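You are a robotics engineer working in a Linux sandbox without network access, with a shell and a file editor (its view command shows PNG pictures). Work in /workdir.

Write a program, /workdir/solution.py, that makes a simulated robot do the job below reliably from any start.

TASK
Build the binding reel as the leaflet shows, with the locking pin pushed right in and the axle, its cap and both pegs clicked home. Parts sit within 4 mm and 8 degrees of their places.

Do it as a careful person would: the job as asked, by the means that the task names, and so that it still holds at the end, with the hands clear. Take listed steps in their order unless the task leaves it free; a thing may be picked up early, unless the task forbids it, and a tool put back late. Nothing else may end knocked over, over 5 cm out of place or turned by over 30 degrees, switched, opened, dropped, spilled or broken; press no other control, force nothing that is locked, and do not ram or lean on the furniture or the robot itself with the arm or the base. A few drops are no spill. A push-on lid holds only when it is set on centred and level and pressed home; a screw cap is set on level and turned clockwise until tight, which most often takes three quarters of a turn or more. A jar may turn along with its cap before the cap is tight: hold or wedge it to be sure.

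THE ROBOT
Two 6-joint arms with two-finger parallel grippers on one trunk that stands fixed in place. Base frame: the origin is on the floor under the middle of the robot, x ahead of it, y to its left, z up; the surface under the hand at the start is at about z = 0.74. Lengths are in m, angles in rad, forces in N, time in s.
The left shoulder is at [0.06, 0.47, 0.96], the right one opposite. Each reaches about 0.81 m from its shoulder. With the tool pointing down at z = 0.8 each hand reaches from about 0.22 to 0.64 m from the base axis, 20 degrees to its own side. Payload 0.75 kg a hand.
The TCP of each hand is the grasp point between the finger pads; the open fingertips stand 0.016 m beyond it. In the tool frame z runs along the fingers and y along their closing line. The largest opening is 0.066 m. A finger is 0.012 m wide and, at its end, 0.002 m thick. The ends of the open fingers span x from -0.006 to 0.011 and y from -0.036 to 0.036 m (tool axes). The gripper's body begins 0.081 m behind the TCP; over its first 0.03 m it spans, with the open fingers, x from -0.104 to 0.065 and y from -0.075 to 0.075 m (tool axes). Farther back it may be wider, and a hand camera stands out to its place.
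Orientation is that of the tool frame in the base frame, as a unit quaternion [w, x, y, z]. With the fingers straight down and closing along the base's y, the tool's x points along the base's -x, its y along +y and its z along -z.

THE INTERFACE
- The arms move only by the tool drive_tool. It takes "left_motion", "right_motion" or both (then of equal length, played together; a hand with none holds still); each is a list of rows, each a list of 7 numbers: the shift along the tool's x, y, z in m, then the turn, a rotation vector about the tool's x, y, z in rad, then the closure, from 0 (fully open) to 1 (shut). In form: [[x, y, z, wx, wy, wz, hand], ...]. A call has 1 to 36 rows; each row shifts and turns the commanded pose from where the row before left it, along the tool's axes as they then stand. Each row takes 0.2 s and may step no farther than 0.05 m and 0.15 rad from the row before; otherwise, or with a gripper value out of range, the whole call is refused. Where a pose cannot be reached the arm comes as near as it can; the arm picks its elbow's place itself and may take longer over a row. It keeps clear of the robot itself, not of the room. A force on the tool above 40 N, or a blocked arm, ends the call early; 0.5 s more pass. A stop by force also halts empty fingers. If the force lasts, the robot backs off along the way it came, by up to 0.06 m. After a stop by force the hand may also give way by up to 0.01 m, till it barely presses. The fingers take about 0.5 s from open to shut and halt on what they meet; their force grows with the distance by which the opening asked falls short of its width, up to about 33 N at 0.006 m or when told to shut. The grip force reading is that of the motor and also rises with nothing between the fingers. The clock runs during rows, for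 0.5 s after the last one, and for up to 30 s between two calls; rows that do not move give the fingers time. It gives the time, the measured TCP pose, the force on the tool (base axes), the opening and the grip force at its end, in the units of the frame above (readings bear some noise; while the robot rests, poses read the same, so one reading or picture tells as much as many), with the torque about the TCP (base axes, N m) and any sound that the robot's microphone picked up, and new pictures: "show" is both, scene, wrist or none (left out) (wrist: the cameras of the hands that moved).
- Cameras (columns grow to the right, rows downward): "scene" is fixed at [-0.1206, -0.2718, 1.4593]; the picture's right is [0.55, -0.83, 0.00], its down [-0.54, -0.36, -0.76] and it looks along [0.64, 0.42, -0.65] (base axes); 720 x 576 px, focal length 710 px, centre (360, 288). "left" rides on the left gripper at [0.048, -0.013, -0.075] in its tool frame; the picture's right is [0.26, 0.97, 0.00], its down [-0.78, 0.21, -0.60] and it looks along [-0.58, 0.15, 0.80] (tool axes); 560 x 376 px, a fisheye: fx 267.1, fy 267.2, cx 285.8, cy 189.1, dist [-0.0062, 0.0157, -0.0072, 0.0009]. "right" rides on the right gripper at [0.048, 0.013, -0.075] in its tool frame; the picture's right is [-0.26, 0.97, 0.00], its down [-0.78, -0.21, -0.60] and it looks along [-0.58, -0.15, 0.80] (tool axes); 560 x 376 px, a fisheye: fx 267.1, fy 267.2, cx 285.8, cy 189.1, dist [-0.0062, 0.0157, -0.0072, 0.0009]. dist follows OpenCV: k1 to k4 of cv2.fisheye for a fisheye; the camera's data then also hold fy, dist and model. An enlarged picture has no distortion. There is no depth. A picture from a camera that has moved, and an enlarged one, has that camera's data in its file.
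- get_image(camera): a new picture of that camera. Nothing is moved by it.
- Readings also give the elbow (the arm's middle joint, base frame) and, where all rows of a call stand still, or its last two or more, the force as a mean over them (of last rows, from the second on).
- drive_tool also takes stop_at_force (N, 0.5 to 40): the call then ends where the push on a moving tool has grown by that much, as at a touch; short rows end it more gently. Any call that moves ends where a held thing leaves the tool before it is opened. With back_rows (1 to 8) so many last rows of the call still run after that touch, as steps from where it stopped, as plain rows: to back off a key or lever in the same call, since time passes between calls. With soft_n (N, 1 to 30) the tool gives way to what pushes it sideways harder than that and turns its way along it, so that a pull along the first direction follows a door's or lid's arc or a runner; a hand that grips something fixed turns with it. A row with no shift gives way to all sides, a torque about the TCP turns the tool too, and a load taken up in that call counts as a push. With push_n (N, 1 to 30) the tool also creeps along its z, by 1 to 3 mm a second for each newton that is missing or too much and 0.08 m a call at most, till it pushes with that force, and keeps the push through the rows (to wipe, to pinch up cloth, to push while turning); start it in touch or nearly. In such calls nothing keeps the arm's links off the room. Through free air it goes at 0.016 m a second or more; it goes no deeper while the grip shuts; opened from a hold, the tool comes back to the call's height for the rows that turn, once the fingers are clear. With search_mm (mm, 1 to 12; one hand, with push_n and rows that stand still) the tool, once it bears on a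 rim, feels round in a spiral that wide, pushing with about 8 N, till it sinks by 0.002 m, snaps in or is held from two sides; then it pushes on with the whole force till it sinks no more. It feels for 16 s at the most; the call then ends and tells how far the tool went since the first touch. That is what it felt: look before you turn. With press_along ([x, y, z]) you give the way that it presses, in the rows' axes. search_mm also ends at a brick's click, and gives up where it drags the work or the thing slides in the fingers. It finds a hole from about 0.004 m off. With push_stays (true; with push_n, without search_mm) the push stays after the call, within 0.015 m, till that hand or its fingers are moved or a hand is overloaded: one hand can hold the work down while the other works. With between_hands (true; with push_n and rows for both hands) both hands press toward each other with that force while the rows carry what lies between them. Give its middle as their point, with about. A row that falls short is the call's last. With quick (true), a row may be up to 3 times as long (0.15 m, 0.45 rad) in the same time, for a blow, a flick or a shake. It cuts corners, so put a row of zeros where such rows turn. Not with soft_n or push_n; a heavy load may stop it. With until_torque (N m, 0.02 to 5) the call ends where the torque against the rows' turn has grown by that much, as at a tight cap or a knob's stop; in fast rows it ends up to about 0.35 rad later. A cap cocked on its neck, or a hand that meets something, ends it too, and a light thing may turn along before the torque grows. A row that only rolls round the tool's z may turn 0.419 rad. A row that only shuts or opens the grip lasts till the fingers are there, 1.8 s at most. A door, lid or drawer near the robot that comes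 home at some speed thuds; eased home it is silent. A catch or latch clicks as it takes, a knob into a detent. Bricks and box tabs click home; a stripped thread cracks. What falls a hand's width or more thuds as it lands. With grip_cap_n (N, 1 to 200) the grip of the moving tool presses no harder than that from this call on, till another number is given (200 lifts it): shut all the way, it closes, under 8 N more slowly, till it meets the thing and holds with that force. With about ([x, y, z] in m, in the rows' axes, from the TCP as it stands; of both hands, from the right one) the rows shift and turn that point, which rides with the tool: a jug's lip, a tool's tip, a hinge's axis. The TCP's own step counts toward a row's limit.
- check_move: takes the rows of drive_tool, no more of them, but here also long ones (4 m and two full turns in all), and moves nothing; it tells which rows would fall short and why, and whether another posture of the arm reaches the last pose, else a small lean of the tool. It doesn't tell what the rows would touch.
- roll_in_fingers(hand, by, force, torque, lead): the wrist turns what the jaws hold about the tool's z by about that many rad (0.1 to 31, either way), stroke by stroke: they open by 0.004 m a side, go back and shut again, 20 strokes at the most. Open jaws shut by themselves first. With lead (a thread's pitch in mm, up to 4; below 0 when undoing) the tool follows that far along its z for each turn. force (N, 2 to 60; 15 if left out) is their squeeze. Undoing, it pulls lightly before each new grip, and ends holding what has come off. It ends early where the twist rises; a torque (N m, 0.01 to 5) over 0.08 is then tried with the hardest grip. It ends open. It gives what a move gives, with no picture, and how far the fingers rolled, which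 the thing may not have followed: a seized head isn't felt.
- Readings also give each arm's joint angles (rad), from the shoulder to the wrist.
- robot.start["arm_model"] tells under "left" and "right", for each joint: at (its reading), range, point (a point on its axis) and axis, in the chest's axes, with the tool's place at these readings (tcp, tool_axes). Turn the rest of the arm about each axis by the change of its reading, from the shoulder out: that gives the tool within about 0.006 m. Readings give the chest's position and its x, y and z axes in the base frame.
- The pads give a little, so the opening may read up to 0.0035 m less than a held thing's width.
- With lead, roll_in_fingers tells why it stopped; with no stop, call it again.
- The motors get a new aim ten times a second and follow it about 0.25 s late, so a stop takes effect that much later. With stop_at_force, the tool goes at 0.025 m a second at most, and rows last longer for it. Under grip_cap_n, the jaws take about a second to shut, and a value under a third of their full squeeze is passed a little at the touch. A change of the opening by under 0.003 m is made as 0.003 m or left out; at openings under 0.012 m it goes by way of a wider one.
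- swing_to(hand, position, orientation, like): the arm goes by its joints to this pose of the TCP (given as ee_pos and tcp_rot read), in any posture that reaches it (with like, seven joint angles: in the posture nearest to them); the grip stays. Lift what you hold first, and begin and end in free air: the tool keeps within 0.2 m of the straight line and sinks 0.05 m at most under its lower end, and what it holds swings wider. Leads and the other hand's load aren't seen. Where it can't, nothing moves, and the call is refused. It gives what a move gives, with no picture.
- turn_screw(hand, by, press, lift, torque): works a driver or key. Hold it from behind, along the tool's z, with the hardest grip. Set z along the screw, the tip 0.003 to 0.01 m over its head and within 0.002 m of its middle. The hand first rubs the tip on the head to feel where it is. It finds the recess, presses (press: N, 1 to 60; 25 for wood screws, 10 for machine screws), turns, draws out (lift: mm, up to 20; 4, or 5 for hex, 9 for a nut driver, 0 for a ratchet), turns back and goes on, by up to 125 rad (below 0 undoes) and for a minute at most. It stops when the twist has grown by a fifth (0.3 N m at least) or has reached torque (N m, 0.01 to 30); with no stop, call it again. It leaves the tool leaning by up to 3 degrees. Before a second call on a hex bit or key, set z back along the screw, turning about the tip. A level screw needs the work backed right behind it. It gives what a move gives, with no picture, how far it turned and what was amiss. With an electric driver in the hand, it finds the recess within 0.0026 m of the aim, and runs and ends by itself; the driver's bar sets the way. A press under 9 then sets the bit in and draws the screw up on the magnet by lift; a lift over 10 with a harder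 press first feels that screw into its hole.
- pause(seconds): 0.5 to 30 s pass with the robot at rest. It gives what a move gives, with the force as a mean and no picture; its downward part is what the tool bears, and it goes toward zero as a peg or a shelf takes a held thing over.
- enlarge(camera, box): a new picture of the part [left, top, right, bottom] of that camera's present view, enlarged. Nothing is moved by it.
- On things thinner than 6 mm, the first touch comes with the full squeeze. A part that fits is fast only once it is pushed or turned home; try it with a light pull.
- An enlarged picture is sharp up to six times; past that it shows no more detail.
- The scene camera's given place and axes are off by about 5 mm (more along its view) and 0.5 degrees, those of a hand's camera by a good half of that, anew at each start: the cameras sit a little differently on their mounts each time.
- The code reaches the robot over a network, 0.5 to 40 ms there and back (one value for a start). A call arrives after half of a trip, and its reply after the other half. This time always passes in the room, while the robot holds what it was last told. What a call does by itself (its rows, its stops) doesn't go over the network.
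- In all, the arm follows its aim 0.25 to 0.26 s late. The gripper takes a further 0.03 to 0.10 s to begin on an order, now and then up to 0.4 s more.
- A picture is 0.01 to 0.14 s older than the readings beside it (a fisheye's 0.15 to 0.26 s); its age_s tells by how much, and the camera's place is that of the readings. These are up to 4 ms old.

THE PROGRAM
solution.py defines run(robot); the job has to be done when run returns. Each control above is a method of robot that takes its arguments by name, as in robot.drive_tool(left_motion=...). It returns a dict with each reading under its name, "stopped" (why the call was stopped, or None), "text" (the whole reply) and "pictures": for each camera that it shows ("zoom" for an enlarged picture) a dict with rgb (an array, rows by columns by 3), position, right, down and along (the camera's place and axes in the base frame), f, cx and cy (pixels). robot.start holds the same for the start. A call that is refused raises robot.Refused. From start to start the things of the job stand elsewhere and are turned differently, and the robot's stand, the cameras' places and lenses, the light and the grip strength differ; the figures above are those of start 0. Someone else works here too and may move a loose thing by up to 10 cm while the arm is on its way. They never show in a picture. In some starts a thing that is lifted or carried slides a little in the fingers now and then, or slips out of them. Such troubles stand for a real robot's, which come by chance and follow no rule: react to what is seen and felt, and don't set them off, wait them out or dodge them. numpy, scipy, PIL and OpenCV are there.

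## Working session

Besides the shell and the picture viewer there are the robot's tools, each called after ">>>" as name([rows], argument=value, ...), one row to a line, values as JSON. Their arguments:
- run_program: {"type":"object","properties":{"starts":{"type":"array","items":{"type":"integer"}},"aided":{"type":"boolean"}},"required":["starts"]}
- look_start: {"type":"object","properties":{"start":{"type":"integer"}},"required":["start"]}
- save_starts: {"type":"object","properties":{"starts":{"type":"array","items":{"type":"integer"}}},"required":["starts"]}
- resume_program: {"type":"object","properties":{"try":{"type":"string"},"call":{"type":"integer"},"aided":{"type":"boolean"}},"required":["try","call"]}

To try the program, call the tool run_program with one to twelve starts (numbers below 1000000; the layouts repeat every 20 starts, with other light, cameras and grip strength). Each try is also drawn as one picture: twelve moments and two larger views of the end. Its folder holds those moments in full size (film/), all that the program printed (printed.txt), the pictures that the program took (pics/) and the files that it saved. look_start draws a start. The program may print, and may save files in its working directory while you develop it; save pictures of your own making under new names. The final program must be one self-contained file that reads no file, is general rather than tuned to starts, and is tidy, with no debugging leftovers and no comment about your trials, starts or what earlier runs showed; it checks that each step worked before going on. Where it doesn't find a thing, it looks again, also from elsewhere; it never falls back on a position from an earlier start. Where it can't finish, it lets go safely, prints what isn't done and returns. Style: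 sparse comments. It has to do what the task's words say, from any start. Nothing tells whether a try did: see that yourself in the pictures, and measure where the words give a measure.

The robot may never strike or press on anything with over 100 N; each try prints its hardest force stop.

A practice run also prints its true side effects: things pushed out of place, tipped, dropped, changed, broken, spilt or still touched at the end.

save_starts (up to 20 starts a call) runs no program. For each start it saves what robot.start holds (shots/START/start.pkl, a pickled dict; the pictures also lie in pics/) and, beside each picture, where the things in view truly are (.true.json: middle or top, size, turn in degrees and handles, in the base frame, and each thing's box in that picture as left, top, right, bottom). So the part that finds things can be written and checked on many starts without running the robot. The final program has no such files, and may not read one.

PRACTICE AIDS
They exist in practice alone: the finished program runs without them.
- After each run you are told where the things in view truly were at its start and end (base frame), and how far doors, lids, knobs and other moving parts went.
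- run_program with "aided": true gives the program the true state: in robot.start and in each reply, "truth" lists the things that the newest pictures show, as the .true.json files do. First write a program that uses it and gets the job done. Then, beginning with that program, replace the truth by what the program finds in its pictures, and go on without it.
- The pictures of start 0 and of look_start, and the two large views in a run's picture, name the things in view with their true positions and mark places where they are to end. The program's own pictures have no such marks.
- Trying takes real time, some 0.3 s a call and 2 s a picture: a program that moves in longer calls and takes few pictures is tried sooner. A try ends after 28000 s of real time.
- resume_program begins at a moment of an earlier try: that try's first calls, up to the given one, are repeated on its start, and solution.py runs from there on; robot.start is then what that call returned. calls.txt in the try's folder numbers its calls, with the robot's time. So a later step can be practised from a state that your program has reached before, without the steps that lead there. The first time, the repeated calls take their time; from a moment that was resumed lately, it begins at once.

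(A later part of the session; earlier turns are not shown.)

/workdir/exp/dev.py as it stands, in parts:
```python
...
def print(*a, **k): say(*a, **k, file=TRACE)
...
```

>>> run_program(starts=[420,421,422,423,424,425,426,428,434,437])

```text
start 420: the program ran to its end; ended at 1436 s after 968 calls; force stops 0; side effects: none; picture: runs/056_start420/film.png
truly, at the start (base frame, m): reel base middle [0.465, 0.23, 0.766], turned -24.0 degrees; reel post middle [0.579, 0.61, 0.808], turned -96.0 degrees; locking pin middle [0.432, 0.616, 0.757], turned -90.0 degrees; spacer middle [0.421, -0.079, 0.761], turned -161.0 degrees; plain disc middle [0.565, -0.047, 0.803], turned -164.0 degrees; binding roll middle [0.567, -0.114, 0.786], turned -161.0 degrees; crank disc middle [0.569, -0.195, 0.803], turned 92.0 degrees; guide bar middle [0.524, 0.49, 0.754], turned -90.0 degrees; reel axle middle [0.449, 0.513, 0.765], turned -91.0 degrees; axle cap middle [0.423, -0.161, 0.762], turned 95.0 degrees; guide peg middle [0.594, 0.52, 0.776], turned -90.0 degrees; guide peg middle [0.594, 0.46, 0.776], turned -90.0 degrees; green parts tray middle [0.492, -0.13, 0.755], turned -89.0 degrees
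truly, at the end (base frame, m): reel base middle [0.457, 0.126, 0.766], turned 180.0 degrees; reel post middle [0.536, 0.103, 0.822], turned 0.0 degrees; locking pin middle [0.536, 0.113, 0.778], turned 180.0 degrees; plain disc middle [0.496, 0.103, 0.861], turned 88.0 degrees; binding roll middle [0.476, 0.104, 0.86], turned 88.0 degrees; crank disc middle [0.443, 0.104, 0.859], turned 87.0 degrees; guide bar middle [0.483, 0.187, 0.798], turned 0.0 degrees; axle cap middle [0.441, 0.104, 0.86], turned 87.0 degrees; guide peg middle [0.508, 0.187, 0.778], turned -132.0 degrees; guide peg middle [0.456, 0.188, 0.778], turned -122.0 degrees; red parts tray middle [0.493, 0.541, 0.754], turned -90.0 degrees

start 421: the program ran to its end; ended at 1269 s after 917 calls; force stops 0; side effects: none; picture: runs/056_start421/film.png
truly, at the start (base frame, m): reel base middle [0.451, 0.174, 0.766], turned 27.0 degrees; reel post middle [0.538, 0.56, 0.808], turned -99.0 degrees; locking pin middle [0.392, 0.573, 0.757], turned -93.0 degrees; spacer middle [0.383, -0.095, 0.761], turned -170.0 degrees; plain disc middle [0.53, -0.084, 0.803], turned -173.0 degrees; binding roll middle [0.522, -0.151, 0.786], turned -170.0 degrees; crank disc middle [0.512, -0.231, 0.803], turned 83.0 degrees; guide bar middle [0.468, 0.49, 0.754], turned -17.0 degrees; reel axle middle [0.403, 0.469, 0.765], turned -94.0 degrees; axle cap middle [0.373, -0.177, 0.762], turned 86.0 degrees; guide peg middle [0.548, 0.469, 0.776], turned -93.0 degrees; guide peg middle [0.545, 0.409, 0.776], turned -93.0 degrees; green parts tray middle [0.446, -0.156, 0.755], turned -97.0 degrees
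truly, at the end (base frame, m): reel base middle [0.412, 0.104, 0.766], turned 172.0 degrees; reel post middle [0.487, 0.071, 0.822], turned -9.0 degrees; locking pin middle [0.489, 0.08, 0.778], turned 172.0 degrees; plain disc middle [0.448, 0.077, 0.86], turned 82.0 degrees; binding roll middle [0.428, 0.08, 0.86], turned 81.0 degrees; crank disc middle [0.395, 0.085, 0.859], turned 81.0 degrees; guide bar middle [0.446, 0.161, 0.798], turned -9.0 degrees; axle cap middle [0.394, 0.085, 0.86], turned 78.0 degrees; guide peg middle [0.472, 0.158, 0.778], turned -122.0 degrees; guide peg middle [0.42, 0.166, 0.778], turned 120.0 degrees; red parts tray middle [0.449, 0.495, 0.754], turned -93.0 degrees

start 422: the program ran to its end; ended at 1059 s after 765 calls; force stops 0; side effects: none; picture: runs/056_start422/film.png
truly, at the start (base frame, m): reel base middle [0.41, 0.207, 0.766], turned 170.0 degrees; reel post middle [0.545, 0.542, 0.808], turned -111.0 degrees; locking pin middle [0.405, 0.586, 0.757], turned -106.0 degrees; spacer middle [0.359, -0.112, 0.761], turned -153.0 degrees; plain disc middle [0.497, -0.059, 0.803], turned -156.0 degrees; binding roll middle [0.508, -0.125, 0.786], turned -153.0 degrees; crank disc middle [0.522, -0.205, 0.803], turned 100.0 degrees; guide bar middle [0.442, 0.477, 0.754], turned -109.0 degrees; reel axle middle [0.394, 0.482, 0.765], turned -106.0 degrees; axle cap middle [0.373, -0.192, 0.762], turned 103.0 degrees; guide peg middle [0.535, 0.451, 0.776], turned -106.0 degrees; guide peg middle [0.519, 0.393, 0.776], turned -106.0 degrees; green parts tray middle [0.437, -0.151, 0.755], turned -80.0 degrees
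truly, at the end (base frame, m): reel base middle [0.399, 0.124, 0.766], turned 165.0 degrees; reel post middle [0.47, 0.082, 0.822], turned -15.0 degrees; locking pin middle [0.472, 0.091, 0.778], turned 166.0 degrees; spacer middle [0.444, 0.09, 0.861], turned 74.0 degrees; plain disc middle [0.432, 0.092, 0.861], turned 75.0 degrees; binding roll middle [0.412, 0.097, 0.86], turned 75.0 degrees; crank disc middle [0.38, 0.106, 0.859], turned 75.0 degrees; guide bar middle [0.439, 0.177, 0.798], turned -15.0 degrees; reel axle middle [0.422, 0.095, 0.861], turned -103.0 degrees; axle cap middle [0.378, 0.106, 0.86], turned 73.0 degrees; guide peg middle [0.463, 0.171, 0.778], turned 101.0 degrees; guide peg middle [0.413, 0.184, 0.778], turned 90.0 degrees; red parts tray middle [0.442, 0.498, 0.754], turned -106.0 degrees

start 423: the program ran to its end; ended at 1270 s after 905 calls; force stops 0; side effects: none; picture: runs/056_start423/film.png
truly, at the start (base frame, m): reel base middle [0.545, 0.229, 0.766], turned 104.0 degrees; reel post middle [0.577, 0.607, 0.808], turned -101.0 degrees; locking pin middle [0.431, 0.625, 0.757], turned -95.0 degrees; spacer middle [0.412, -0.056, 0.761], turned -163.0 degrees; plain disc middle [0.557, -0.027, 0.803], turned -166.0 degrees; binding roll middle [0.557, -0.094, 0.786], turned -163.0 degrees; crank disc middle [0.556, -0.175, 0.803], turned 90.0 degrees; guide bar middle [0.511, 0.493, 0.754], turned -95.0 degrees; reel axle middle [0.438, 0.521, 0.765], turned -96.0 degrees; axle cap middle [0.412, -0.138, 0.762], turned 93.0 degrees; guide peg middle [0.583, 0.516, 0.776], turned -95.0 degrees; guide peg middle [0.578, 0.456, 0.776], turned -95.0 degrees; green parts tray middle [0.482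, -0.108, 0.755], turned -90.0 degrees
truly, at the end (base frame, m): reel base middle [0.46, 0.137, 0.766], turned 170.0 degrees; reel post middle [0.533, 0.102, 0.822], turned -10.0 degrees; locking pin middle [0.535, 0.111, 0.778], turned 171.0 degrees; plain disc middle [0.495, 0.109, 0.861], turned 80.0 degrees; binding roll middle [0.475, 0.112, 0.86], turned 80.0 degrees; crank disc middle [0.442, 0.118, 0.859], turned 77.0 degrees; guide bar middle [0.495, 0.194, 0.798], turned 169.0 degrees; axle cap middle [0.441, 0.118, 0.86], turned 78.0 degrees; guide peg middle [0.52, 0.189, 0.778], turned -135.0 degrees; guide peg middle [0.469, 0.198, 0.778], turned 139.0 degrees; red parts tray middle [0.485, 0.545, 0.754], turned -95.0 degrees

start 424: the program ran to its end; ended at 1258 s after 884 calls; force stops 0; side effects: none; picture: runs/056_start424/film.png
truly, at the start (base frame, m): reel base middle [0.451, 0.225, 0.766], turned -58.0 degrees; reel post middle [0.579, 0.61, 0.808], turned -96.0 degrees; locking pin middle [0.432, 0.615, 0.757], turned -90.0 degrees; spacer middle [0.415, -0.053, 0.761], turned -162.0 degrees; plain disc middle [0.559, -0.021, 0.803], turned -165.0 degrees; binding roll middle [0.56, -0.088, 0.786], turned -162.0 degrees; crank disc middle [0.562, -0.169, 0.803], turned 91.0 degrees; guide bar middle [0.524, 0.49, 0.754], turned -90.0 degrees; reel axle middle [0.449, 0.512, 0.765], turned -91.0 degrees; axle cap middle [0.416, -0.135, 0.762], turned 94.0 degrees; guide peg middle [0.594, 0.52, 0.776], turned -90.0 degrees; guide peg middle [0.594, 0.46, 0.776], turned -90.0 degrees; green parts tray middle [0.486, -0.104, 0.755], turned -89.0 degrees
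truly, at the end (base frame, m): reel base middle [0.443, 0.148, 0.766], turned 175.0 degrees; reel post middle [0.519, 0.119, 0.822], turned -5.0 degrees; locking pin middle [0.521, 0.129, 0.778], turned 175.0 degrees; spacer middle [0.491, 0.122, 0.861], turned 85.0 degrees; plain disc middle [0.48, 0.123, 0.86], turned 86.0 degrees; binding roll middle [0.46, 0.125, 0.86], turned 86.0 degrees; crank disc middle [0.427, 0.128, 0.859], turned 84.0 degrees; guide bar middle [0.473, 0.207, 0.798], turned 175.0 degrees; reel axle middle [0.47, 0.124, 0.861], turned -91.0 degrees; axle cap middle [0.426, 0.128, 0.86], turned 83.0 degrees; guide peg middle [0.499, 0.205, 0.778], turned -137.0 degrees; guide peg middle [0.447, 0.21, 0.778], turned -117.0 degrees; red parts tray middle [0.494, 0.54, 0.754], turned -90.0 degrees

start 425: the program ran to its end; ended at 906 s after 548 calls; force stops 0; side effects: none; picture: runs/056_start425/film.png
truly, at the start (base frame, m): reel base middle [0.507, 0.109, 0.766], turned 45.0 degrees; reel post middle [0.581, 0.513, 0.808], turned -99.0 degrees; locking pin middle [0.434, 0.527, 0.757], turned -93.0 degrees; spacer middle [0.424, -0.138, 0.761], turned -163.0 degrees; plain disc middle [0.569, -0.109, 0.803], turned -166.0 degrees; binding roll middle [0.569, -0.176, 0.786], turned -163.0 degrees; crank disc middle [0.569, -0.257, 0.803], turned 90.0 degrees; guide bar middle [0.513, 0.421, 0.754], turned -129.0 degrees; reel axle middle [0.445, 0.423, 0.765], turned -94.0 degrees; axle cap middle [0.424, -0.22, 0.762], turned 93.0 degrees; guide peg middle [0.59, 0.422, 0.776], turned -93.0 degrees; guide peg middle [0.587, 0.362, 0.776], turned -93.0 degrees; green parts tray middle [0.494, -0.19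, 0.755], turned -90.0 degrees
truly, at the end (base frame, m): reel base middle [0.458, 0.128, 0.766], turned 179.0 degrees; reel post middle [0.538, 0.104, 0.822], turned 173.0 degrees; locking pin middle [0.538, 0.113, 0.777], turned 179.0 degrees; spacer middle [0.424, -0.138, 0.761], turned 0.0 degrees; plain disc middle [0.569, -0.11, 0.803], turned 0.0 degrees; binding roll middle [0.569, -0.177, 0.786], turned 0.0 degrees; crank disc middle [0.569, -0.258, 0.803], turned 88.0 degrees; guide bar middle [0.519, 0.425, 0.754], turned -130.0 degrees; reel axle middle [0.438, 0.412, 0.764], turned -87.0 degrees; axle cap middle [0.424, -0.22, 0.762], turned 0.0 degrees; guide peg middle [0.596, 0.425, 0.776], turned -94.0 degrees; guide peg middle [0.592, 0.366, 0.776], turned -94.0 degrees; red parts tray middle [0.498, 0.453, 0.754], turned -94.0 degrees
Trying again: the axle and its place couldn't be seen together.
Trying again: the axle and its place couldn't be seen together.
Giving up: the axle and its place couldn't be seen together. Not in place: axle, spacer, plain disc, roll, crank disc, cap, first peg, second peg, bar.

start 426: the program ran to its end; ended at 1104 s after 782 calls; force stops 0; side effects: none; picture: runs/056_start426/film.png
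truly, at the start (base frame, m): reel base middle [0.478, 0.188, 0.766], turned 119.0 degrees; reel post middle [0.529, 0.56, 0.808], turned -95.0 degrees; locking pin middle [0.382, 0.565, 0.757], turned -90.0 degrees; spacer middle [0.368, -0.096, 0.761], turned -158.0 degrees; plain disc middle [0.51, -0.056, 0.803], turned -161.0 degrees; binding roll middle [0.515, -0.123, 0.786], turned -158.0 degrees; crank disc middle [0.521, -0.204, 0.803], turned 95.0 degrees; guide bar middle [0.441, 0.494, 0.754], turned -104.0 degrees; reel axle middle [0.399, 0.462, 0.765], turned -91.0 degrees; axle cap middle [0.374, -0.178, 0.762], turned 98.0 degrees; guide peg middle [0.544, 0.47, 0.776], turned -90.0 degrees; guide peg middle [0.544, 0.41, 0.776], turned -90.0 degrees; green parts tray middle [0.442, -0.143, 0.755], turned -86.0 degrees
truly, at the end (base frame, m): reel base middle [0.405, 0.119, 0.766], turned 168.0 degrees; reel post middle [0.477, 0.081, 0.822], turned -13.0 degrees; locking pin middle [0.48, 0.09, 0.778], turned 168.0 degrees; spacer middle [0.45, 0.086, 0.861], turned 76.0 degrees; plain disc middle [0.439, 0.089, 0.86], turned 78.0 degrees; binding roll middle [0.419, 0.093, 0.86], turned 77.0 degrees; crank disc middle [0.387, 0.1, 0.859], turned 77.0 degrees; guide bar middle [0.442, 0.174, 0.798], turned 167.0 degrees; reel axle middle [0.429, 0.091, 0.861], turned -99.0 degrees; axle cap middle [0.385, 0.101, 0.86], turned 75.0 degrees; guide peg middle [0.467, 0.169, 0.778], turned -115.0 degrees; guide peg middle [0.416, 0.18, 0.778], turned 117.0 degrees; red parts tray middle [0.444, 0.49, 0.754], turned -90.0 degrees
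Trying again: the base isn't where it was.

start 428: the program ran to its end; ended at 1218 s after 865 calls; force stops 0; side effects: none; picture: runs/056_start428/film.png
truly, at the start (base frame, m): reel base middle [0.428, 0.116, 0.766], turned 142.0 degrees; reel post middle [0.524, 0.511, 0.808], turned -98.0 degrees; locking pin middle [0.377, 0.521, 0.757], turned -92.0 degrees; spacer middle [0.374, -0.138, 0.761], turned -163.0 degrees; plain disc middle [0.519, -0.109, 0.803], turned -166.0 degrees; binding roll middle [0.519, -0.176, 0.786], turned -163.0 degrees; crank disc middle [0.519, -0.257, 0.803], turned 90.0 degrees; guide bar middle [0.475, 0.457, 0.754], turned 20.0 degrees; reel axle middle [0.391, 0.417, 0.765], turned -93.0 degrees; axle cap middle [0.374, -0.22, 0.762], turned 93.0 degrees; guide peg middle [0.536, 0.42, 0.776], turned -92.0 degrees; guide peg middle [0.534, 0.36, 0.776], turned -92.0 degrees; green parts tray middle [0.444, -0.19, 0.755], turned -90.0 degrees; red parts tray middle [0.436, 0.444, 0.754], turned -92.0 degrees
truly, at the end (base frame, m): reel base middle [0.409, 0.106, 0.766], turned 178.0 degrees; reel post middle [0.487, 0.082, 0.822], turned -2.0 degrees; locking pin middle [0.488, 0.091, 0.778], turned 179.0 degrees; spacer middle [0.46, 0.083, 0.861], turned 87.0 degrees; plain disc middle [0.448, 0.083, 0.861], turned 88.0 degrees; binding roll middle [0.428, 0.084, 0.86], turned 89.0 degrees; crank disc middle [0.395, 0.084, 0.859], turned 87.0 degrees; guide bar middle [0.436, 0.167, 0.798], turned -1.0 degrees; reel axle middle [0.438, 0.083, 0.861], turned -90.0 degrees; axle cap middle [0.393, 0.084, 0.86], turned 86.0 degrees; guide peg middle [0.461, 0.166, 0.778], turned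 96.0 degrees; guide peg middle [0.409, 0.167, 0.778], turned 125.0 degrees; red parts tray middle [0.436, 0.444, 0.754], turned -92.0 degrees

start 434: the program ran to its end; ended at 1310 s after 891 calls; force stops 2, the hardest at 40 N; side effects: none; picture: runs/056_start434/film.png
truly, at the start (base frame, m): reel base middle [0.404, 0.222, 0.766], turned -16.0 degrees; reel post middle [0.544, 0.602, 0.808], turned -114.0 degrees; locking pin middle [0.407, 0.654, 0.757], turned -109.0 degrees; spacer middle [0.37, -0.093, 0.761], turned -155.0 degrees; plain disc middle [0.509, -0.045, 0.803], turned -158.0 degrees; binding roll middle [0.518, -0.111, 0.786], turned -155.0 degrees; crank disc middle [0.529, -0.192, 0.803], turned 98.0 degrees; guide bar middle [0.46, 0.576, 0.754], turned 74.0 degrees; reel axle middle [0.39, 0.551, 0.765], turned -109.0 degrees; axle cap middle [0.381, -0.175, 0.762], turned 101.0 degrees; guide peg middle [0.53, 0.512, 0.776], turned -109.0 degrees; guide peg middle [0.511, 0.455, 0.776], turned -109.0 degrees; green parts tray middle [0.446, -0.136, 0.755], turned -82.0 degrees
truly, at the end (base frame, m): reel base middle [0.392, 0.134, 0.766], turned 173.0 degrees; reel post middle [0.468, 0.102, 0.822], turned -7.0 degrees; locking pin middle [0.469, 0.111, 0.778], turned 173.0 degrees; plain disc middle [0.429, 0.107, 0.861], turned 87.0 degrees; binding roll middle [0.409, 0.109, 0.86], turned 83.0 degrees; crank disc middle [0.376, 0.114, 0.859], turned 82.0 degrees; guide bar middle [0.425, 0.191, 0.798], turned -7.0 degrees; axle cap middle [0.374, 0.114, 0.86], turned 80.0 degrees; guide peg middle [0.45, 0.189, 0.778], turned 62.0 degrees; guide peg middle [0.399, 0.195, 0.778], turned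 83.0 degrees; red parts tray middle [0.439, 0.563, 0.754], turned -109.0 degrees
Trying again: the right hand lost its load.

start 437: the program ran to its end; ended at 1177 s after 834 calls; force stops 0; side effects: none; picture: runs/056_start437/film.png
truly, at the start (base frame, m): reel base middle [0.46, 0.248, 0.766], turned 152.0 degrees; reel post middle [0.564, 0.604, 0.808], turned -94.0 degrees; locking pin middle [0.417, 0.606, 0.757], turned -89.0 degrees; spacer middle [0.417, -0.091, 0.761], turned -155.0 degrees; plain disc middle [0.556, -0.043, 0.803], turned -158.0 degrees; binding roll middle [0.565, -0.11, 0.786], turned -155.0 degrees; crank disc middle [0.576, -0.19, 0.803], turned 98.0 degrees; guide bar middle [0.489, 0.493, 0.754], turned -88.0 degrees; reel axle middle [0.436, 0.504, 0.765], turned -89.0 degrees; axle cap middle [0.427, -0.172, 0.762], turned 101.0 degrees; guide peg middle [0.581, 0.515, 0.776], turned -89.0 degrees; guide peg middle [0.583, 0.455, 0.776], turned -89.0 degrees; green parts tray middle [0.493, -0.133, 0.755], turned -82.0 degrees
truly, at the end (base frame, m): reel base middle [0.441, 0.132, 0.766], turned 178.0 degrees; reel post middle [0.519, 0.107, 0.822], turned -2.0 degrees; locking pin middle [0.52, 0.117, 0.778], turned 178.0 degrees; plain disc middle [0.479, 0.109, 0.86], turned 88.0 degrees; binding roll middle [0.459, 0.109, 0.86], turned 88.0 degrees; crank disc middle [0.426, 0.111, 0.859], turned 87.0 degrees; guide bar middle [0.468, 0.193, 0.798], turned -2.0 degrees; axle cap middle [0.425, 0.111, 0.86], turned 85.0 degrees; guide peg middle [0.493, 0.192, 0.778], turned -115.0 degrees; guide peg middle [0.442, 0.194, 0.778], turned 122.0 degrees; red parts tray middle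 [0.481, 0.531, 0.754], turned -89.0 degrees
```

```bash
cd /workdir && cat runs/056_start425/printed.txt | head; ls runs/056_start425/film runs/056_start420/film | head -40; ls runs/056_start425/pics | wc -l; cat tmp/m.py; sed -n 1775,2323p solution.py
```

```text
Trying again: the axle and its place couldn't be seen together.
Trying again: the axle and its place couldn't be seen together.
Giving up: the axle and its place couldn't be seen together. Not in place: axle, spacer, plain disc, roll, crank disc, cap, first peg, second peg, bar.
runs/056_start420/film:
00_0s.png
01_79s.png
02_152s.png
03_239s.png
04_456s.png
05_675s.png
06_812s.png
07_993s.png
08_1159s.png
09_1260s.png
10_1370s.png
11_1436s.png

runs/056_start425/film:
00_0s.png
01_42s.png
02_91s.png
03_142s.png
04_221s.png
05_358s.png
06_542s.png
07_595s.png
08_690s.png
09_759s.png
10_823s.png
11_906s.png
316
import cv2,numpy as np,sys,glob
d='/workdir/runs/'+sys.argv[1]+'/pics/'; S=int(sys.argv[2]); cols=int(sys.argv[3])
ims=[]
for n in sys.argv[4:]:
    f=glob.glob(d+n.zfill(3)+'_*.png')[0]; im=cv2.imread(f); k=S/max(im.shape[:2]); im=cv2.resize(im,None,fx=k,fy=k,interpolation=cv2.INTER_AREA)
    c=np.zeros((S,S,3),np.uint8); c[:im.shape[0],:im.shape[1]]=im[:S,:S]; cv2.putText(c,f.split('/')[-1][:-4],(4,16),0,0.5,(255,255,255),2); ims.append(c)
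while len(ims)%cols: ims.append(ims[0]*0)
cv2.imwrite('/workdir/tmp/a.png',np.vstack([np.hstack(ims[i:i+cols]) for i in range(0,len(ims),cols)]))
        in_line, end = self.grasp, Z * at(self.grasp, TIP)[2]
        self.grasp = pose(at(inv(self.seat) @ self.world.pose(self.name), end) * (1, 1, 0)) @ in_line
        self.arm.trim(self.tool(along(job.proud(self.name) + 0.005)), TIP, 0.001, self.seat[:3, 2])
        self.advance(-0.002)
        self.grasp = in_line
        self.click(count)
        job.assume(self.name, max(self.off[2], 0))
        self.arm.leave(self.tool(along(self.off[2] + 0.035)))


class Fitting(Thrust):
    """One hand putting the part that it holds into its place."""

    def __init__(self, job, hand, name, place):
        super().__init__(job, hand, name, place)
        self.nose, self.cameras, self.guides = Z * SHAPES[name].corners[:, 2].min(), ["scene", hand], []

    @property
    def grasp(self):
        return inv(self.world.local[self.name])

    @property
    def point(self):
        return at(self.world.local[self.name], self.nose)

    @property
    def mouth(self):
        return at(self.seat, self.nose + Z * self.part.stroke)

    def look(self, cameras):
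        """How many cameras saw the part, or what takes it, if that is fewer. The base alone counts for a little."""
        self.job.check_grip(self.hand, self.name)
        self.world.shake(self.name)
        middle = (self.mouth + at(self.world.pose(self.name), self.nose)) / 2
        radius = max(0.035, np.abs(SHAPES[self.name].corners[:, :2]).max() * 1.25)
        seen = [self.job.look_at(camera, self.name, (middle, radius), self.guides) for camera in cameras]
        part, host, base = (sum(name in names for names in seen) for name in (self.name, self.part.host, "base"))
        return min(part, max(host, base / 4))

    def coax(self, depth, level):
        return [(pose(p), 1.5 + 0.5 * level) for p in spatial(0.001 * (level + 0.3) * np.r_[CIRCLE, 0], depth)]

    def entry(self, height):
        """The part's pose before its hole. The post's foot has no lead-in, so it goes in by one corner."""
        return self.cornered(0.0022, height, 1) if self.name == "post" else along(self.part.stroke + height)

    def cornered(self, inset, height, lean):
        corner = np.array([0.012, 0.02, 0])
        tilt = rot(np.array([-0.065, 0.11, 0]) * lean)
        return pose(corner + (-inset, -inset, self.part.stroke + height), tilt) @ pose(-corner)

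    def call_helper(self):
        """Bring the other hand's camera to where it sees what this hand's camera can't."""
        other, axis = OTHER[self.hand], self.seat[:3, 2]
        first = unit(self.mouth - self.world.pose(self.hand + " camera")[:3, 3])
        blind = unit(first - axis * (first @ axis))
        path = plan_view(self.world, other, self.mouth, 0.17, [self.name, self.part.host],
                         lambda sight: 0.1 + np.linalg.norm(np.cross(sight, blind)) ** 2)
        if path:
            self.job.route(other, path)
            self.cameras = [other, "scene", self.hand]

    def doubt_axle(self):
        """Forget how the axle was seen to lean. Little of it may show, so the last wheel on it serves as a guide."""
        self.guides = [wheel for wheel in WHEELS if self.world.parent[wheel] == "axle"][-1:]
        for name in ("post", "axle", *self.guides):
            self.job.assume(name, self.job.proud(name) if name in WHEELS else 0)

    def line_up(self):
        for _ in range(4):
            seen = self.look(self.cameras)
            if seen < 2 and len(self.cameras) < 3:
                self.call_helper()
                seen = self.look(self.cameras)
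            if not seen:
                return False
            miss = self.off - at(self.entry(0.003), self.nose) + self.nose
            if np.hypot(*miss[:2]) < 0.0012 and abs(miss[2]) < 0.0025:
                break
            left = self.arm.trim(self.tool(self.entry(0.003)), self.point, 0.0006, self.seat[:3, 2])
            if np.linalg.norm(miss) < 0.008 and left < 0.0014:
                break
        return True

    def engage(self):
        """Lead the part a little way into its hole; tells whether it went."""
        stroke = self.part.stroke
        if self.name == "post":
            self.press([(self.cornered(0.0022, -0.002, 1), 0.5)])
            self.press([(self.cornered(-0.003, -0.004, 1), 1.5)])
            self.press([(self.cornered(-0.002, -0.006, 0.6), 2), (self.cornered(-0.001, -0.009, 0.2), 2)])
        else:
            self.press([(along(stroke), 0), (along(stroke - 0.002), 0.5)])
        if not self.advance(stroke - 0.008):
            return False
        self.look([self.hand])
        return self.off[2] < stroke - 0.003 and np.hypot(*self.off[:2]) < 0.005

    def release(self):
        arm, back = self.arm, standoff(self.name, self.grasp)
        depth = max(self.off[2], 0)
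        arm.relax()
        arm.grip(self.job.width[self.hand] + 0.009)
        self.job.assume(self.name, depth)
        arm.haven = arm.pose @ along(-back)
        arm.leave(arm.haven)

    def run(self, count):
        """Put the part in and let go of it."""
        job, short = self.job, SHORT.get(self.name, 0)
        job.go(self.hand, self.tool(self.entry(0.03)))
        if not self.look([self.hand]) and not self.look(["scene"]):
            self.call_helper()
            if not self.look(self.cameras[:1]) and not self.look(self.cameras):
                job.search("base", job.spot("base")[0])
                job.slide_base()
                raise Trouble(f"the {self.name} and its place couldn't be seen together")
        for attempt in range(4):
            self.arm.line(self.tool(self.entry(0.007)), 0.3)
            if attempt == 1:
                self.call_helper()
            if attempt == 2 and self.part.host == "axle":
                self.doubt_axle()
            if self.line_up() and self.engage() and (self.advance(short) or self.off[2] < short + 0.005):
                break
        else:
            raise Trouble(f"the {self.name} won't go in")
        try:
            if not short:
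                self.press([(along(self.off[2] - 0.003), 3)])
            self.click(count)
        finally:
            self.release()


NOWHERE = pose((0.39, 0.2, -1))
LOOKOUTS = [np.array([x, y, TABLE]) for x in (0.36, 0.54) for y in np.arange(-0.25, 0.7, 0.22)]


def distance(A, B):
    return np.linalg.norm(apart(A, B) * (1, 1, 1, 0.12, 0.12, 0.12))


class Job:
    def __init__(self, robot):
        self.robot, self.world = robot, World(robot.start)
        self.eyes = Eyes(robot, self.world)
        self.arms = {hand: Arm(robot, self.world, hand) for hand in SIDE}
        self.width, self.worker, self.found, self.passes, self.tried = {}, "left", None, 0, []
        for name in (*SUPPORTS, *PARTS):
            self.world.put(name, None, NOWHERE, doubt(1, 1))
        for name, part in PARTS.items():
            if part.cradle is not None:
                self.world.put(name, part.tray, part.cradle,
                               carried(doubt((1.5, 1.5, 0.5), (1, 1, 4)), pose(R=part.cradle[:3, :3].T)))

    def holds(self, hand):
        return any(self.world.parent[name] == hand for name in PARTS)

    def rest_joints(self, hand):
        return self.world.joints_for(hand, aim((0.3, 0.47 * SIDE[hand] - 0.05, 1.04), -Z, Y))

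    def route(self, hand, path):
        arm = self.arms[hand]
        arm.haven = None
        arm.follow(path, 0.6 if self.holds(hand) else 1)
        arm.haven = arm.pose

    def travel(self, hand, q, alone=False):
        """Move through free air; if there is no direct way, the other arm makes room and this one goes by its rest."""
        for mover in (None, hand) if alone else (None, OTHER[hand], hand):
            path = mover and Room(self.world, mover).route(self.rest_joints(mover))
            if path:
                self.route(mover, path)
            free = Room(self.world, hand, skip=SHAPES).clearance(q, 0.04, -0.02) > 0.02 or mover or alone
            path = free and Room(self.world, hand).route(q)
            if path:
                return self.route(hand, path)
        raise Trouble(f"no free way for the {hand} arm")

    def go(self, hand, T):
        self.travel(hand, self.arms[hand].joints(T))

    def park(self, hand, alone=False):
        if np.abs(self.arms[hand].q - self.rest_joints(hand)).max() > 0.1:
            self.travel(hand, self.rest_joints(hand), alone)

    def open(self, hand, gap):
        """Set the opening of empty fingers, where there is room for it."""
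        arm = self.arms[hand]
        if gap > arm.gap + 0.004 and Room(self.world, hand, gap).clearance(arm.q) < 0.01:
            self.park(hand)
        arm.grip(gap)

    def spot(self, name):
        return at(self.world.pose(name), SHAPES[name].middle), SHAPES[name].radius * 1.1 + 0.008

    def vantage(self, target, distance, shapes=(), way=-Z, hands=SIDE):
        """Bring a camera, if it can be that of a free hand, to look at a point about that way; gives the hand."""
        for hand in sorted(hands, key=lambda hand: (self.holds(hand), SIDE[hand] * (0.06 - target[1]))):
            if np.linalg.norm(self.arms[OTHER[hand]].pose[:2, 3] - target[:2]) < 0.3:
                self.park(OTHER[hand])
            if not self.holds(hand) and self.arms[hand].gap < 0.05:
                self.open(hand, OPENING)
            path = plan_view(self.world, hand, target, distance, shapes, lambda sight: max(sight @ way, 0.05) ** 2)
            if path:
                self.route(hand, path)
                return hand

    def make_sure(self, name):
        """Find a thing once more from close by."""
        for way in (-Z, unit(X - Z)):
            middle, radius = self.spot(name)
            hand = self.vantage(middle, 0.32 if name in SUPPORTS else 0.17, [name], way)
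            if hand:
                self.eyes.look(hand, [other for other in SUPPORTS if other != name and self.world.pose(other)[2, 3] > 0])
                if self.eyes.confirm(hand, name, middle, radius):
                    return True
        return False

    def search(self, name, near):
        """Look for a thing with the scene camera, then with the hands' cameras, first near a point and then all over."""
        for hand in SIDE:
            self.park(hand)
        world, near, old, tried = self.world, np.r_[near[:2], TABLE], self.world.pose(name), []
        targets = [near] + sorted(LOOKOUTS, key=lambda target: np.linalg.norm(target - near))
        views = [(near, unit(way)) for way in (Y - Z, -Y - Z, X - Z)]
        for view in [None, (near, -Z), *[(target, -Z) for target in targets[1:3]], *views, *[(t, -Z) for t in targets[3:]]]:
            camera = self.vantage(view[0], 0.3, way=view[1]) if view else "scene"
            sightings = self.eyes.sightings(camera, name, *field_for(world, name)) if camera else []
            for T in [world.pose(camera + " camera") @ seen.pose for seen in sightings[:1 if view is None else 2]]:
                if all(np.linalg.norm(at(T, SHAPES[name].middle) - other) > 0.02 for other in tried):
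                    tried.append(at(T, SHAPES[name].middle))
                    self.eyes.suppose(name, T)
                    if self.make_sure(name):
                        self.found = name
                        return
                    world.put(name, None, old, doubt(1, 1))
        raise Trouble(f"the {name} is nowhere to be seen")

    def survey(self):
        """Find the trays, the base and the bar. Seeing them from several sides also measures the arms' errors."""
        for hand in SIDE:
            self.arms[hand].grip(OPENING)
            self.eyes.calibrate(hand)
        for name, y in (("green tray", -0.1), ("red tray", 0.5), ("base", 0.2)):
            self.search(name, (0.45, y))
        self.eyes.look("scene", SUPPORTS)
        for hand in ("right", "left"):
            if self.vantage(self.spot("base")[0], 0.32, ["base"], unit(-SIDE[hand] * Y - 0.7 * Z), [hand]):
                self.eyes.look(hand, SUPPORTS)
        self.search("bar", self.spot("red tray")[0])
        self.park("left")
        self.eyes.look("scene", SUPPORTS)

    def slide_base(self):
        """Push the base round with the fingertips, to where both hands can work on it."""
        world = self.world
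        for _ in range(40):
            goal, B = base_station(world), world.pose("base")
            rooms = {hand: Room(world, hand) for hand in SIDE}
            if (distance(B, goal) < 0.035 and self.askew() < 0.25
                    and station_rating(rooms, B) > min(station_rating(rooms, goal) - 0.12, 0.7)):
                return
            plan = plan_shove(world, goal, [hand for hand in SIDE if not self.holds(hand)])
            if not plan:
                break
            try:
                self.shove(*plan)
            except Trouble as trouble:
                self.recover(trouble)
                self.search("base", self.spot("base")[0])
        if self.askew() > 0.45:
            raise Trouble("the base won't go where both hands reach it")

    def askew(self):
        return abs(wrap(yaw_of(self.world.pose("base")) - 3.02))

    def shove(self, shove, hand, T):
        world, arm, B = self.world, self.arms[hand], self.world.pose("base")
        self.park(OTHER[hand])
        arm.grip(0)
        self.go(hand, pose(spatial(-0.012 * track(*planar(B), shove, 0)[1], 0.05)) @ T)
        world.loosen("base", doubt((1, 1, 0), (0, 0, 0.5)))
        if not any(self.eyes.look(camera, ["base"]) for camera in (hand, "scene")) or distance(world.pose("base"), B) > 0.01:
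            raise Trouble("the base isn't where it was")
        T, (place, yaw) = level(world.pose("base")) @ inv(level(B)) @ T, planar(world.pose("base"))
        begin, ahead = track(place, yaw, shove, 0)
        arm.line(pose(spatial(-0.012 * ahead)) @ T)
        arm.line(T, 0.3)
        drag, part = BASE_DRAG / np.hypot(1, (np.conj(shove.point) * shove.force).imag / BASE_RADIUS), 0
        for _ in range(10):
            wanted = min(part + 0.012 / shove.length, 1)
            point, ahead = track(place, yaw, shove, wanted)
            goal = pose(spatial(point - begin)) @ T
            reply = arm.press([(goal, spatial(drag * ahead))], TIP, 0.2)
            blocked = reply["stopped"] or np.linalg.norm(reply[hand + "_contact_force"]) > 25
            lag = (at(goal, TIP) - at(arm.pose, TIP)) @ spatial(ahead)
            travel = (np.conj(ahead) * (track(place, yaw, shove, wanted + 1e-3)[0] - point)).real * 1e3
            part, drag = wanted - lag / travel, drag + np.clip(lag / 0.006, -1, 2)
            if blocked or drag > 16 or (1 - part) * travel < 0.004:
                break
        place, yaw = shoved(place, yaw, shove, max(part, 0))
        world.put("base", None, flat(place.real, place.imag, TABLE, yaw), doubt((7, 7, 0.3), (0.1, 0.1, 4)))
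        arm.line(pose(spatial(-0.01 * ahead)) @ arm.pose)
        arm.leave(raised(arm.pose, 0.06))
        if not any("base" in self.eyes.look(camera, ["base", *OWNER], firm=0.4) for camera in (hand, "scene")):
            raise Trouble("the base didn't slide as expected")

    def look_at(self, camera, name, spot=None, guides=()):
        """Look at a part together with what carries or takes it; gives the names of those that were seen."""
        names = [name]
        while names[0] != "base":
            names.insert(0, PARTS[names[0]].host)
        names[-2:-2] = guides
        return self.eyes.look(camera, names, [spot or self.spot(name)])

    def gripping(self, hand):
        return abs(self.world.gap[hand] - self.width[hand]) < 0.0035

    def check_grip(self, hand, name):
        if not self.gripping(hand):
            raise Slip(f"the {name} isn't in the fingers")

    def fetch(self, name):
        """Take a part from where it lies, or out of the other hand."""
        world, giver = self.world, self.world.parent[name]
        if giver in SIDE:
            choice = Choices(world, name).hand_over()[1]
            if not choice:
                raise Trouble(f"the {name} can't be passed from hand to hand")
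            self.go(giver, choice[0])
            hand, grasp = OTHER[giver], choice[1]
        else:
            choice = Choices(world, name, self.tried).pick(world.pose(name))[1]
            if not choice:
                raise Trouble(f"the {name} lies where the fingers can't take it")
            hand, grasp = choice
            self.park(OTHER[hand])
        arm, self.width[hand] = self.arms[hand], grasp.width - 0.001
        self.open(hand, grasp.width + (min(grasp.slack, 0.014) if giver in SIDE else grasp.slack))
        self.go(hand, world.pose(name) @ taking(grasp) @ along(-standoff(name, grasp.pose)))
        if giver in SIDE:
            world.shake(name)
            self.eyes.look(giver, [name], [self.spot(name)])
        seen = self.eyes.look(hand, [giver] * (giver in SUPPORTS) + [name], [self.spot(name)])
        if name not in seen and self.found != name and giver not in SIDE:
            return self.search(name, self.spot(name)[0])
        if giver not in SIDE and Choices(world, name).access(hand, [grasp], world.pose(name))[0] < -0.02:
            return
        self.found = None
        self.pinch(hand, name, grasp)
        if giver in SIDE:
            arm.haven = None
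            self.arms[giver].grip(self.width[giver] + 0.008)
            self.arms[giver].leave(self.arms[giver].pose @ along(-0.06))
        else:
            arm.leave(raised(arm.pose, 0.05 + 0.04 * abs(grasp.skew)))
        self.check_grip(hand, name)
        self.eyes.look(hand, [name], [self.spot(name)])

    def hook(self, arm, T, up):
        """Shut the fingers on a flat wheel, one of them in its bore."""
        self.tried.append(T)
        arm.line(pose(0.009 * up) @ T, 0.3)
        arm.trim(pose(0.0055 * up) @ T, TIP, 0.0007)
        arm.press([(pose(0.002 * up) @ T, 0 * Z), (T, -4 * up)], TIP)
        arm.grip(0)
        # The fingertip needs time to slide to where it jams.
        arm.press([(pose(0.005 * up) @ arm.pose, 0 * Z)], TIP, 0.01)

    def pinch(self, hand, name, grasp):
        """Go the last of the way to a part and shut the fingers on it."""
        world, arm, P = self.world, self.arms[hand], self.world.pose(name)
        if grasp.slack == SNUG:
            self.hook(arm, P @ grasp.pose, P[:3, 2] * np.sign(P[2, 2]))
        else:
            arm.line(P @ taking(grasp) @ along(-0.004), 0.3)
            arm.trim(P @ taking(grasp), TIP, 0.001, tries=6)
            arm.grip(0)
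        if not (self.gripping(hand) or grasp.skew and arm.gap > grasp.width):
            arm.grip(max(arm.gap, grasp.width) + min(grasp.slack, 0.014))
            world.loosen(name, 9 * world.play(name))
            raise Slip(f"the fingers missed the {name}")
        world.attach(name, hand)
        world.local[name] = inv(grasp.pose) @ taking(grasp) @ world.local[name]
        tips = grasp.pose @ pose(TIP)
        world.loosen(name, carried(doubt((1.5, 3, 1.5), (4, 3, 4)), tips) * (3 if grasp.skew else 1))
        centred = np.linalg.inv(carried(doubt((50, 0.4, 50), (1.5, 50, 1.5)), tips))
        world.observe(hand, name, Fit(inv(grasp.pose), centred, np.zeros(6), 1, 1, 0))

    def hold_down(self, hand, target):
        """Press the base on the table with shut fingertips, so that it stands a push from the side."""
        arm = self.arms[hand]
        arm.grip(0)
        T, path = plan_hold_down(self.world, hand, target)
        if not path:
            raise Trouble("no room to hold the base down")
        self.route(hand, path)
        arm.line(raised(T, 0.003), 0.3)
        for force in (4, 9, 13, 17, 21):
            if arm.press([(raised(T, -0.002), -Z * force)], TIP)[hand + "_contact_force"][2] > 19:
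                break
        return arm

    def spin(self, name):
        """How a part is turned about its line, where that matters."""
        seat = self.world.pose(PARTS[name].host) @ place_on_host(name, PARTS[name].place)
        return spun((name == "crank disc") * yaw_of(inv(seat) @ self.world.pose(name)))

    def assume(self, name, proud):
        """Take it that a part is on the line to its seat, that far out."""
        part = PARTS[name]
        seat = place_on_host(name, part.place) @ self.spin(name)
        self.world.put(name, part.host, seat @ along(proud), doubt((0.4, 0.4, 2), (1, 1, 8 if name in WHEELS else 0.5)))
        self.world.shake("base", part.host, *["post"] * (part.host == "axle"))
        for other in WHEELS:
            if self.world.parent[other] == part.host and other != name and self.proud(other) > proud + 0.001:
                self.world.local[other] = self.world.local[other] @ along(proud - self.proud(other))

    def proud(self, name):
        """How far a part stands out from its seat."""
        return (inv(place_on_host(name, PARTS[name].place)) @ self.world.local[name])[2, 3]

    def review(self, name):
        """See where on its line a part is that has been let go of; tells whether it is there at all."""
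        if [camera for camera in (self.worker, "scene") if name in self.look_at(camera, name)]:
            return True
        believed, (middle, radius) = self.proud(name), self.spot(name)
        for way in (-Y - Z, X - Z, Y - Z):
            hand = self.vantage(middle, 0.17, [name], unit(way))
            if hand and name in self.look_at(hand, name):
                return True
            pics = hand and self.eyes.shoot(hand, [(middle, radius + PARTS[name].stroke / 2)])
            for proud in np.arange(0, PARTS[name].stroke, 0.008) if hand else ():
                self.assume(name, proud)
                if self.eyes.measure(hand, pics, name):
                    return True
            self.assume(name, believed)
        return False

    def lose(self, name):
        near = self.spot(name)[0]
        self.world.put(name, None, NOWHERE, doubt(1, 1))
        self.search(name, near)

    def recover(self, trouble=None):
        """Take both hands back to free air."""
        if trouble:
            print(f"Trying again: {trouble}.")
        for arm in self.arms.values():
            try:
                arm.relax()
                if arm.haven is not None:
                    arm.leave(arm.haven)
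            except Trouble:
                arm.haven = None

    def take_stock(self, name):
        """Look afresh at the base, at what it carries and at the part whose turn it is."""
        self.search("base", self.spot("base")[0])
        built = self.world.family("base")
        self.world.shake(*built)
        self.eyes.look("scene", built, [self.spot("base")])
        if self.world.parent[name] in (None, *OWNER):
            self.lose(name)

    def next_step(self, name, count, pushes):
        """Do what a part needs next; tells whether it is home."""
        world, part, parent = self.world, PARTS[name], self.world.parent[name]
        if parent in SIDE and not self.gripping(parent):
            self.lose(name)
        elif parent in SIDE:
            score, place = plan_place(world, parent, name, Grasp(inv(world.local[name]), world.gap[parent]))
            if score > 0:
                Fitting(self, parent, name, place).run(count)
            else:
                self.passes += 1
                if self.passes > 4:
                    raise Trouble(f"neither hand can bring the {name} to its place")
                self.fetch(name)
        elif world.pose(name)[2, 3] < 0:
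            self.lose(name)
        elif parent != part.host:
            self.fetch(name)
        elif not self.review(name):
            self.lose(name)
        else:
            proud = self.proud(name)
            if name in CLICKS:
                home = world.clicks > count
            else:
                home = proud < (0.03 if name == "roll" else 0.0015 + 0.0005 * len(pushes))
            if home:
                return True
            if len(pushes) > 6:
                raise Trouble(f"the {name} won't go home")
            pushes.append(proud)
            Push(self, name).run(count)

    def mount(self, name):
        count, pushes, troubles, self.passes, self.tried = self.world.clicks, [], [], 0, []
        for _ in range(70):
            try:
                if self.next_step(name, count, pushes):
                    return
            except Trouble as trouble:
                troubles.append(str(trouble))
                if troubles.count(str(trouble)) > (13 if isinstance(trouble, Slip) else 2):
                    raise
                self.recover(trouble)
                if troubles.count(str(trouble)) % 3 == 2 and not (isinstance(trouble, Slip) and self.world.parent[name] in SIDE):
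                    self.take_stock(name)
        raise Trouble(f"the {name} won't go home")

    def put_down(self, hand, name):
        arm = self.arms[hand]
        score, T = plan_put_down(self.world, hand, name)
        if score > 0:
            self.go(hand, raised(T, 0.05))
            arm.line(T, 0.2)
            arm.grip(arm.gap + 0.012)
            self.world.attach(name, None)
            arm.leave(raised(arm.pose, 0.06))

    def finish(self):
        """Lay down what is still held and take the hands out of the way."""
        for hand in SIDE:
            try:
                for name in PARTS:
                    if self.world.parent[name] == hand:
                        self.put_down(hand, name)
                self.park(hand)
            except Trouble as trouble:
                print(f"The {hand} hand stays where it is: {trouble}.")


def run(robot):
    job, undone = Job(robot), list(PARTS)
    try:
        job.survey()
        job.slide_base()
        while undone:
            job.mount(undone[0])
            undone.pop(0)
    except (Trouble, robot.Refused) as trouble:
        print(f"Giving up: {trouble}. Not in place: {', '.join(undone)}.")
        job.recover()
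    job.finish()
```

View /workdir/runs/056_start425/film.png

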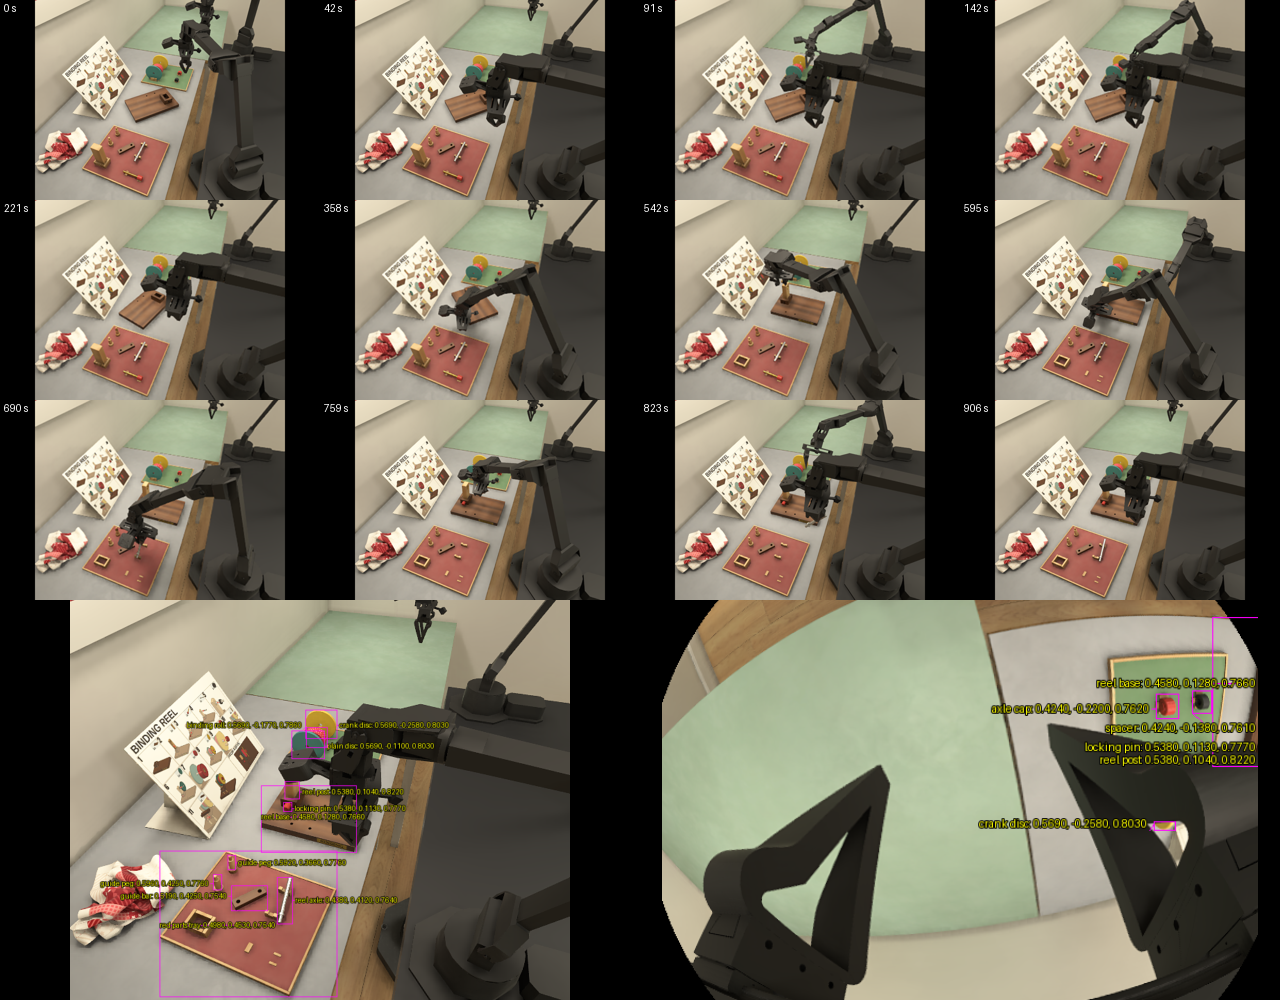

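```bash
cd /workdir && python3 - <<'E'
import cv2,numpy as np,glob
def tile(f,S=320,label=None):
    im=cv2.imread(f); k=S/max(im.shape[:2]); im=cv2.resize(im,None,fx=k,fy=k,interpolation=cv2.INTER_AREA)
    c=np.zeros((S,S,3),np.uint8); c[:im.shape[0],:im.shape[1]]=im[:S,:S]; cv2.putText(c,label or f.split('/')[-1][:-4],(4,16),0,0.5,(255,255,255),2); return c
fs=sorted(glob.glob('runs/056_start425/pics/*.png'))
print(len(fs),[f.split('/')[-1][:-4] for f in fs[-48:]])
ims=[tile(f,260) for f in fs[-48:]]
cv2.imwrite('tmp/a.png',np.vstack([np.hstack(ims[i:i+8]) for i in range(0,48,8)]))
rows=[]
for s in (420,421,423,434,437):
    fs=sorted(glob.glob(f'runs/056_start{s}/pics/*.png'))
    idx=np.linspace(0.52*len(fs),0.72*len(fs),8).astype(int)
    rows.append(np.hstack([tile(fs[i],260,f'{s} '+fs[i].split('/')[-1][:-4]) for i in idx]))
cv2.imwrite('tmp/b.png',np.vstack(rows))
E
grep -n '"post"' solution.py | head -20
```

```text
158 ['480_right', '481_zoom', '483_scene', '484_zoom', '486_left', '487_zoom', '491_scene', '495_right', '497_right', '498_zoom', '506_left', '507_zoom', '509_scene', '510_zoom', '513_right', '514_zoom', '516_right', '517_zoom', '519_scene', '520_zoom', '522_left', '523_zoom', '527_scene', '530_right', '532_right', '533_zoom', '540_scene', '543_right', '545_right', '546_zoom', '548_scene', '549_zoom', '553_left', '554_zoom', '556_scene', '557_zoom', '560_right', '561_zoom', '563_right', '564_zoom', '566_scene', '567_zoom', '569_left', '570_zoom', '574_scene', '577_right', '579_right', '580_zoom']
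594:    "post": post_shape(),
644:    "post": Part("red tray", flat(0.085, 0.07, 0.008, -np.pi / 2), "base", pose(SOCKET), 0.03),
647:    "axle": Part("red tray", lying(-0.045, 0.024, 0.025, -90), "post", on_axle(-0.016), 0.016),
703:        if name == "post":
1048:RESTS = {"post": (-Z, X, -X, Y, -Y), "pin": (X - 0.076 * Z,), "axle": (X + 0.036 * Z,), "spacer": (X, -Z),
1320:    "post": Hold(grasps((0, 0, 0.07), -Z, Y, X, (15, 25, 35), 0.01, 0.024),
1604:               for name, spins in (("post", [0]), ("roll", [-1.2, 1.2]), ("cap", [-1.2, -0.9, 0.9, 1.2])))
1819:        return self.cornered(0.0022, height, 1) if self.name == "post" else along(self.part.stroke + height)
1840:        for name in ("post", "axle", *self.guides):
1862:        if self.name == "post":
2190:        self.world.shake("base", part.host, *["post"] * (part.host == "axle"))
```

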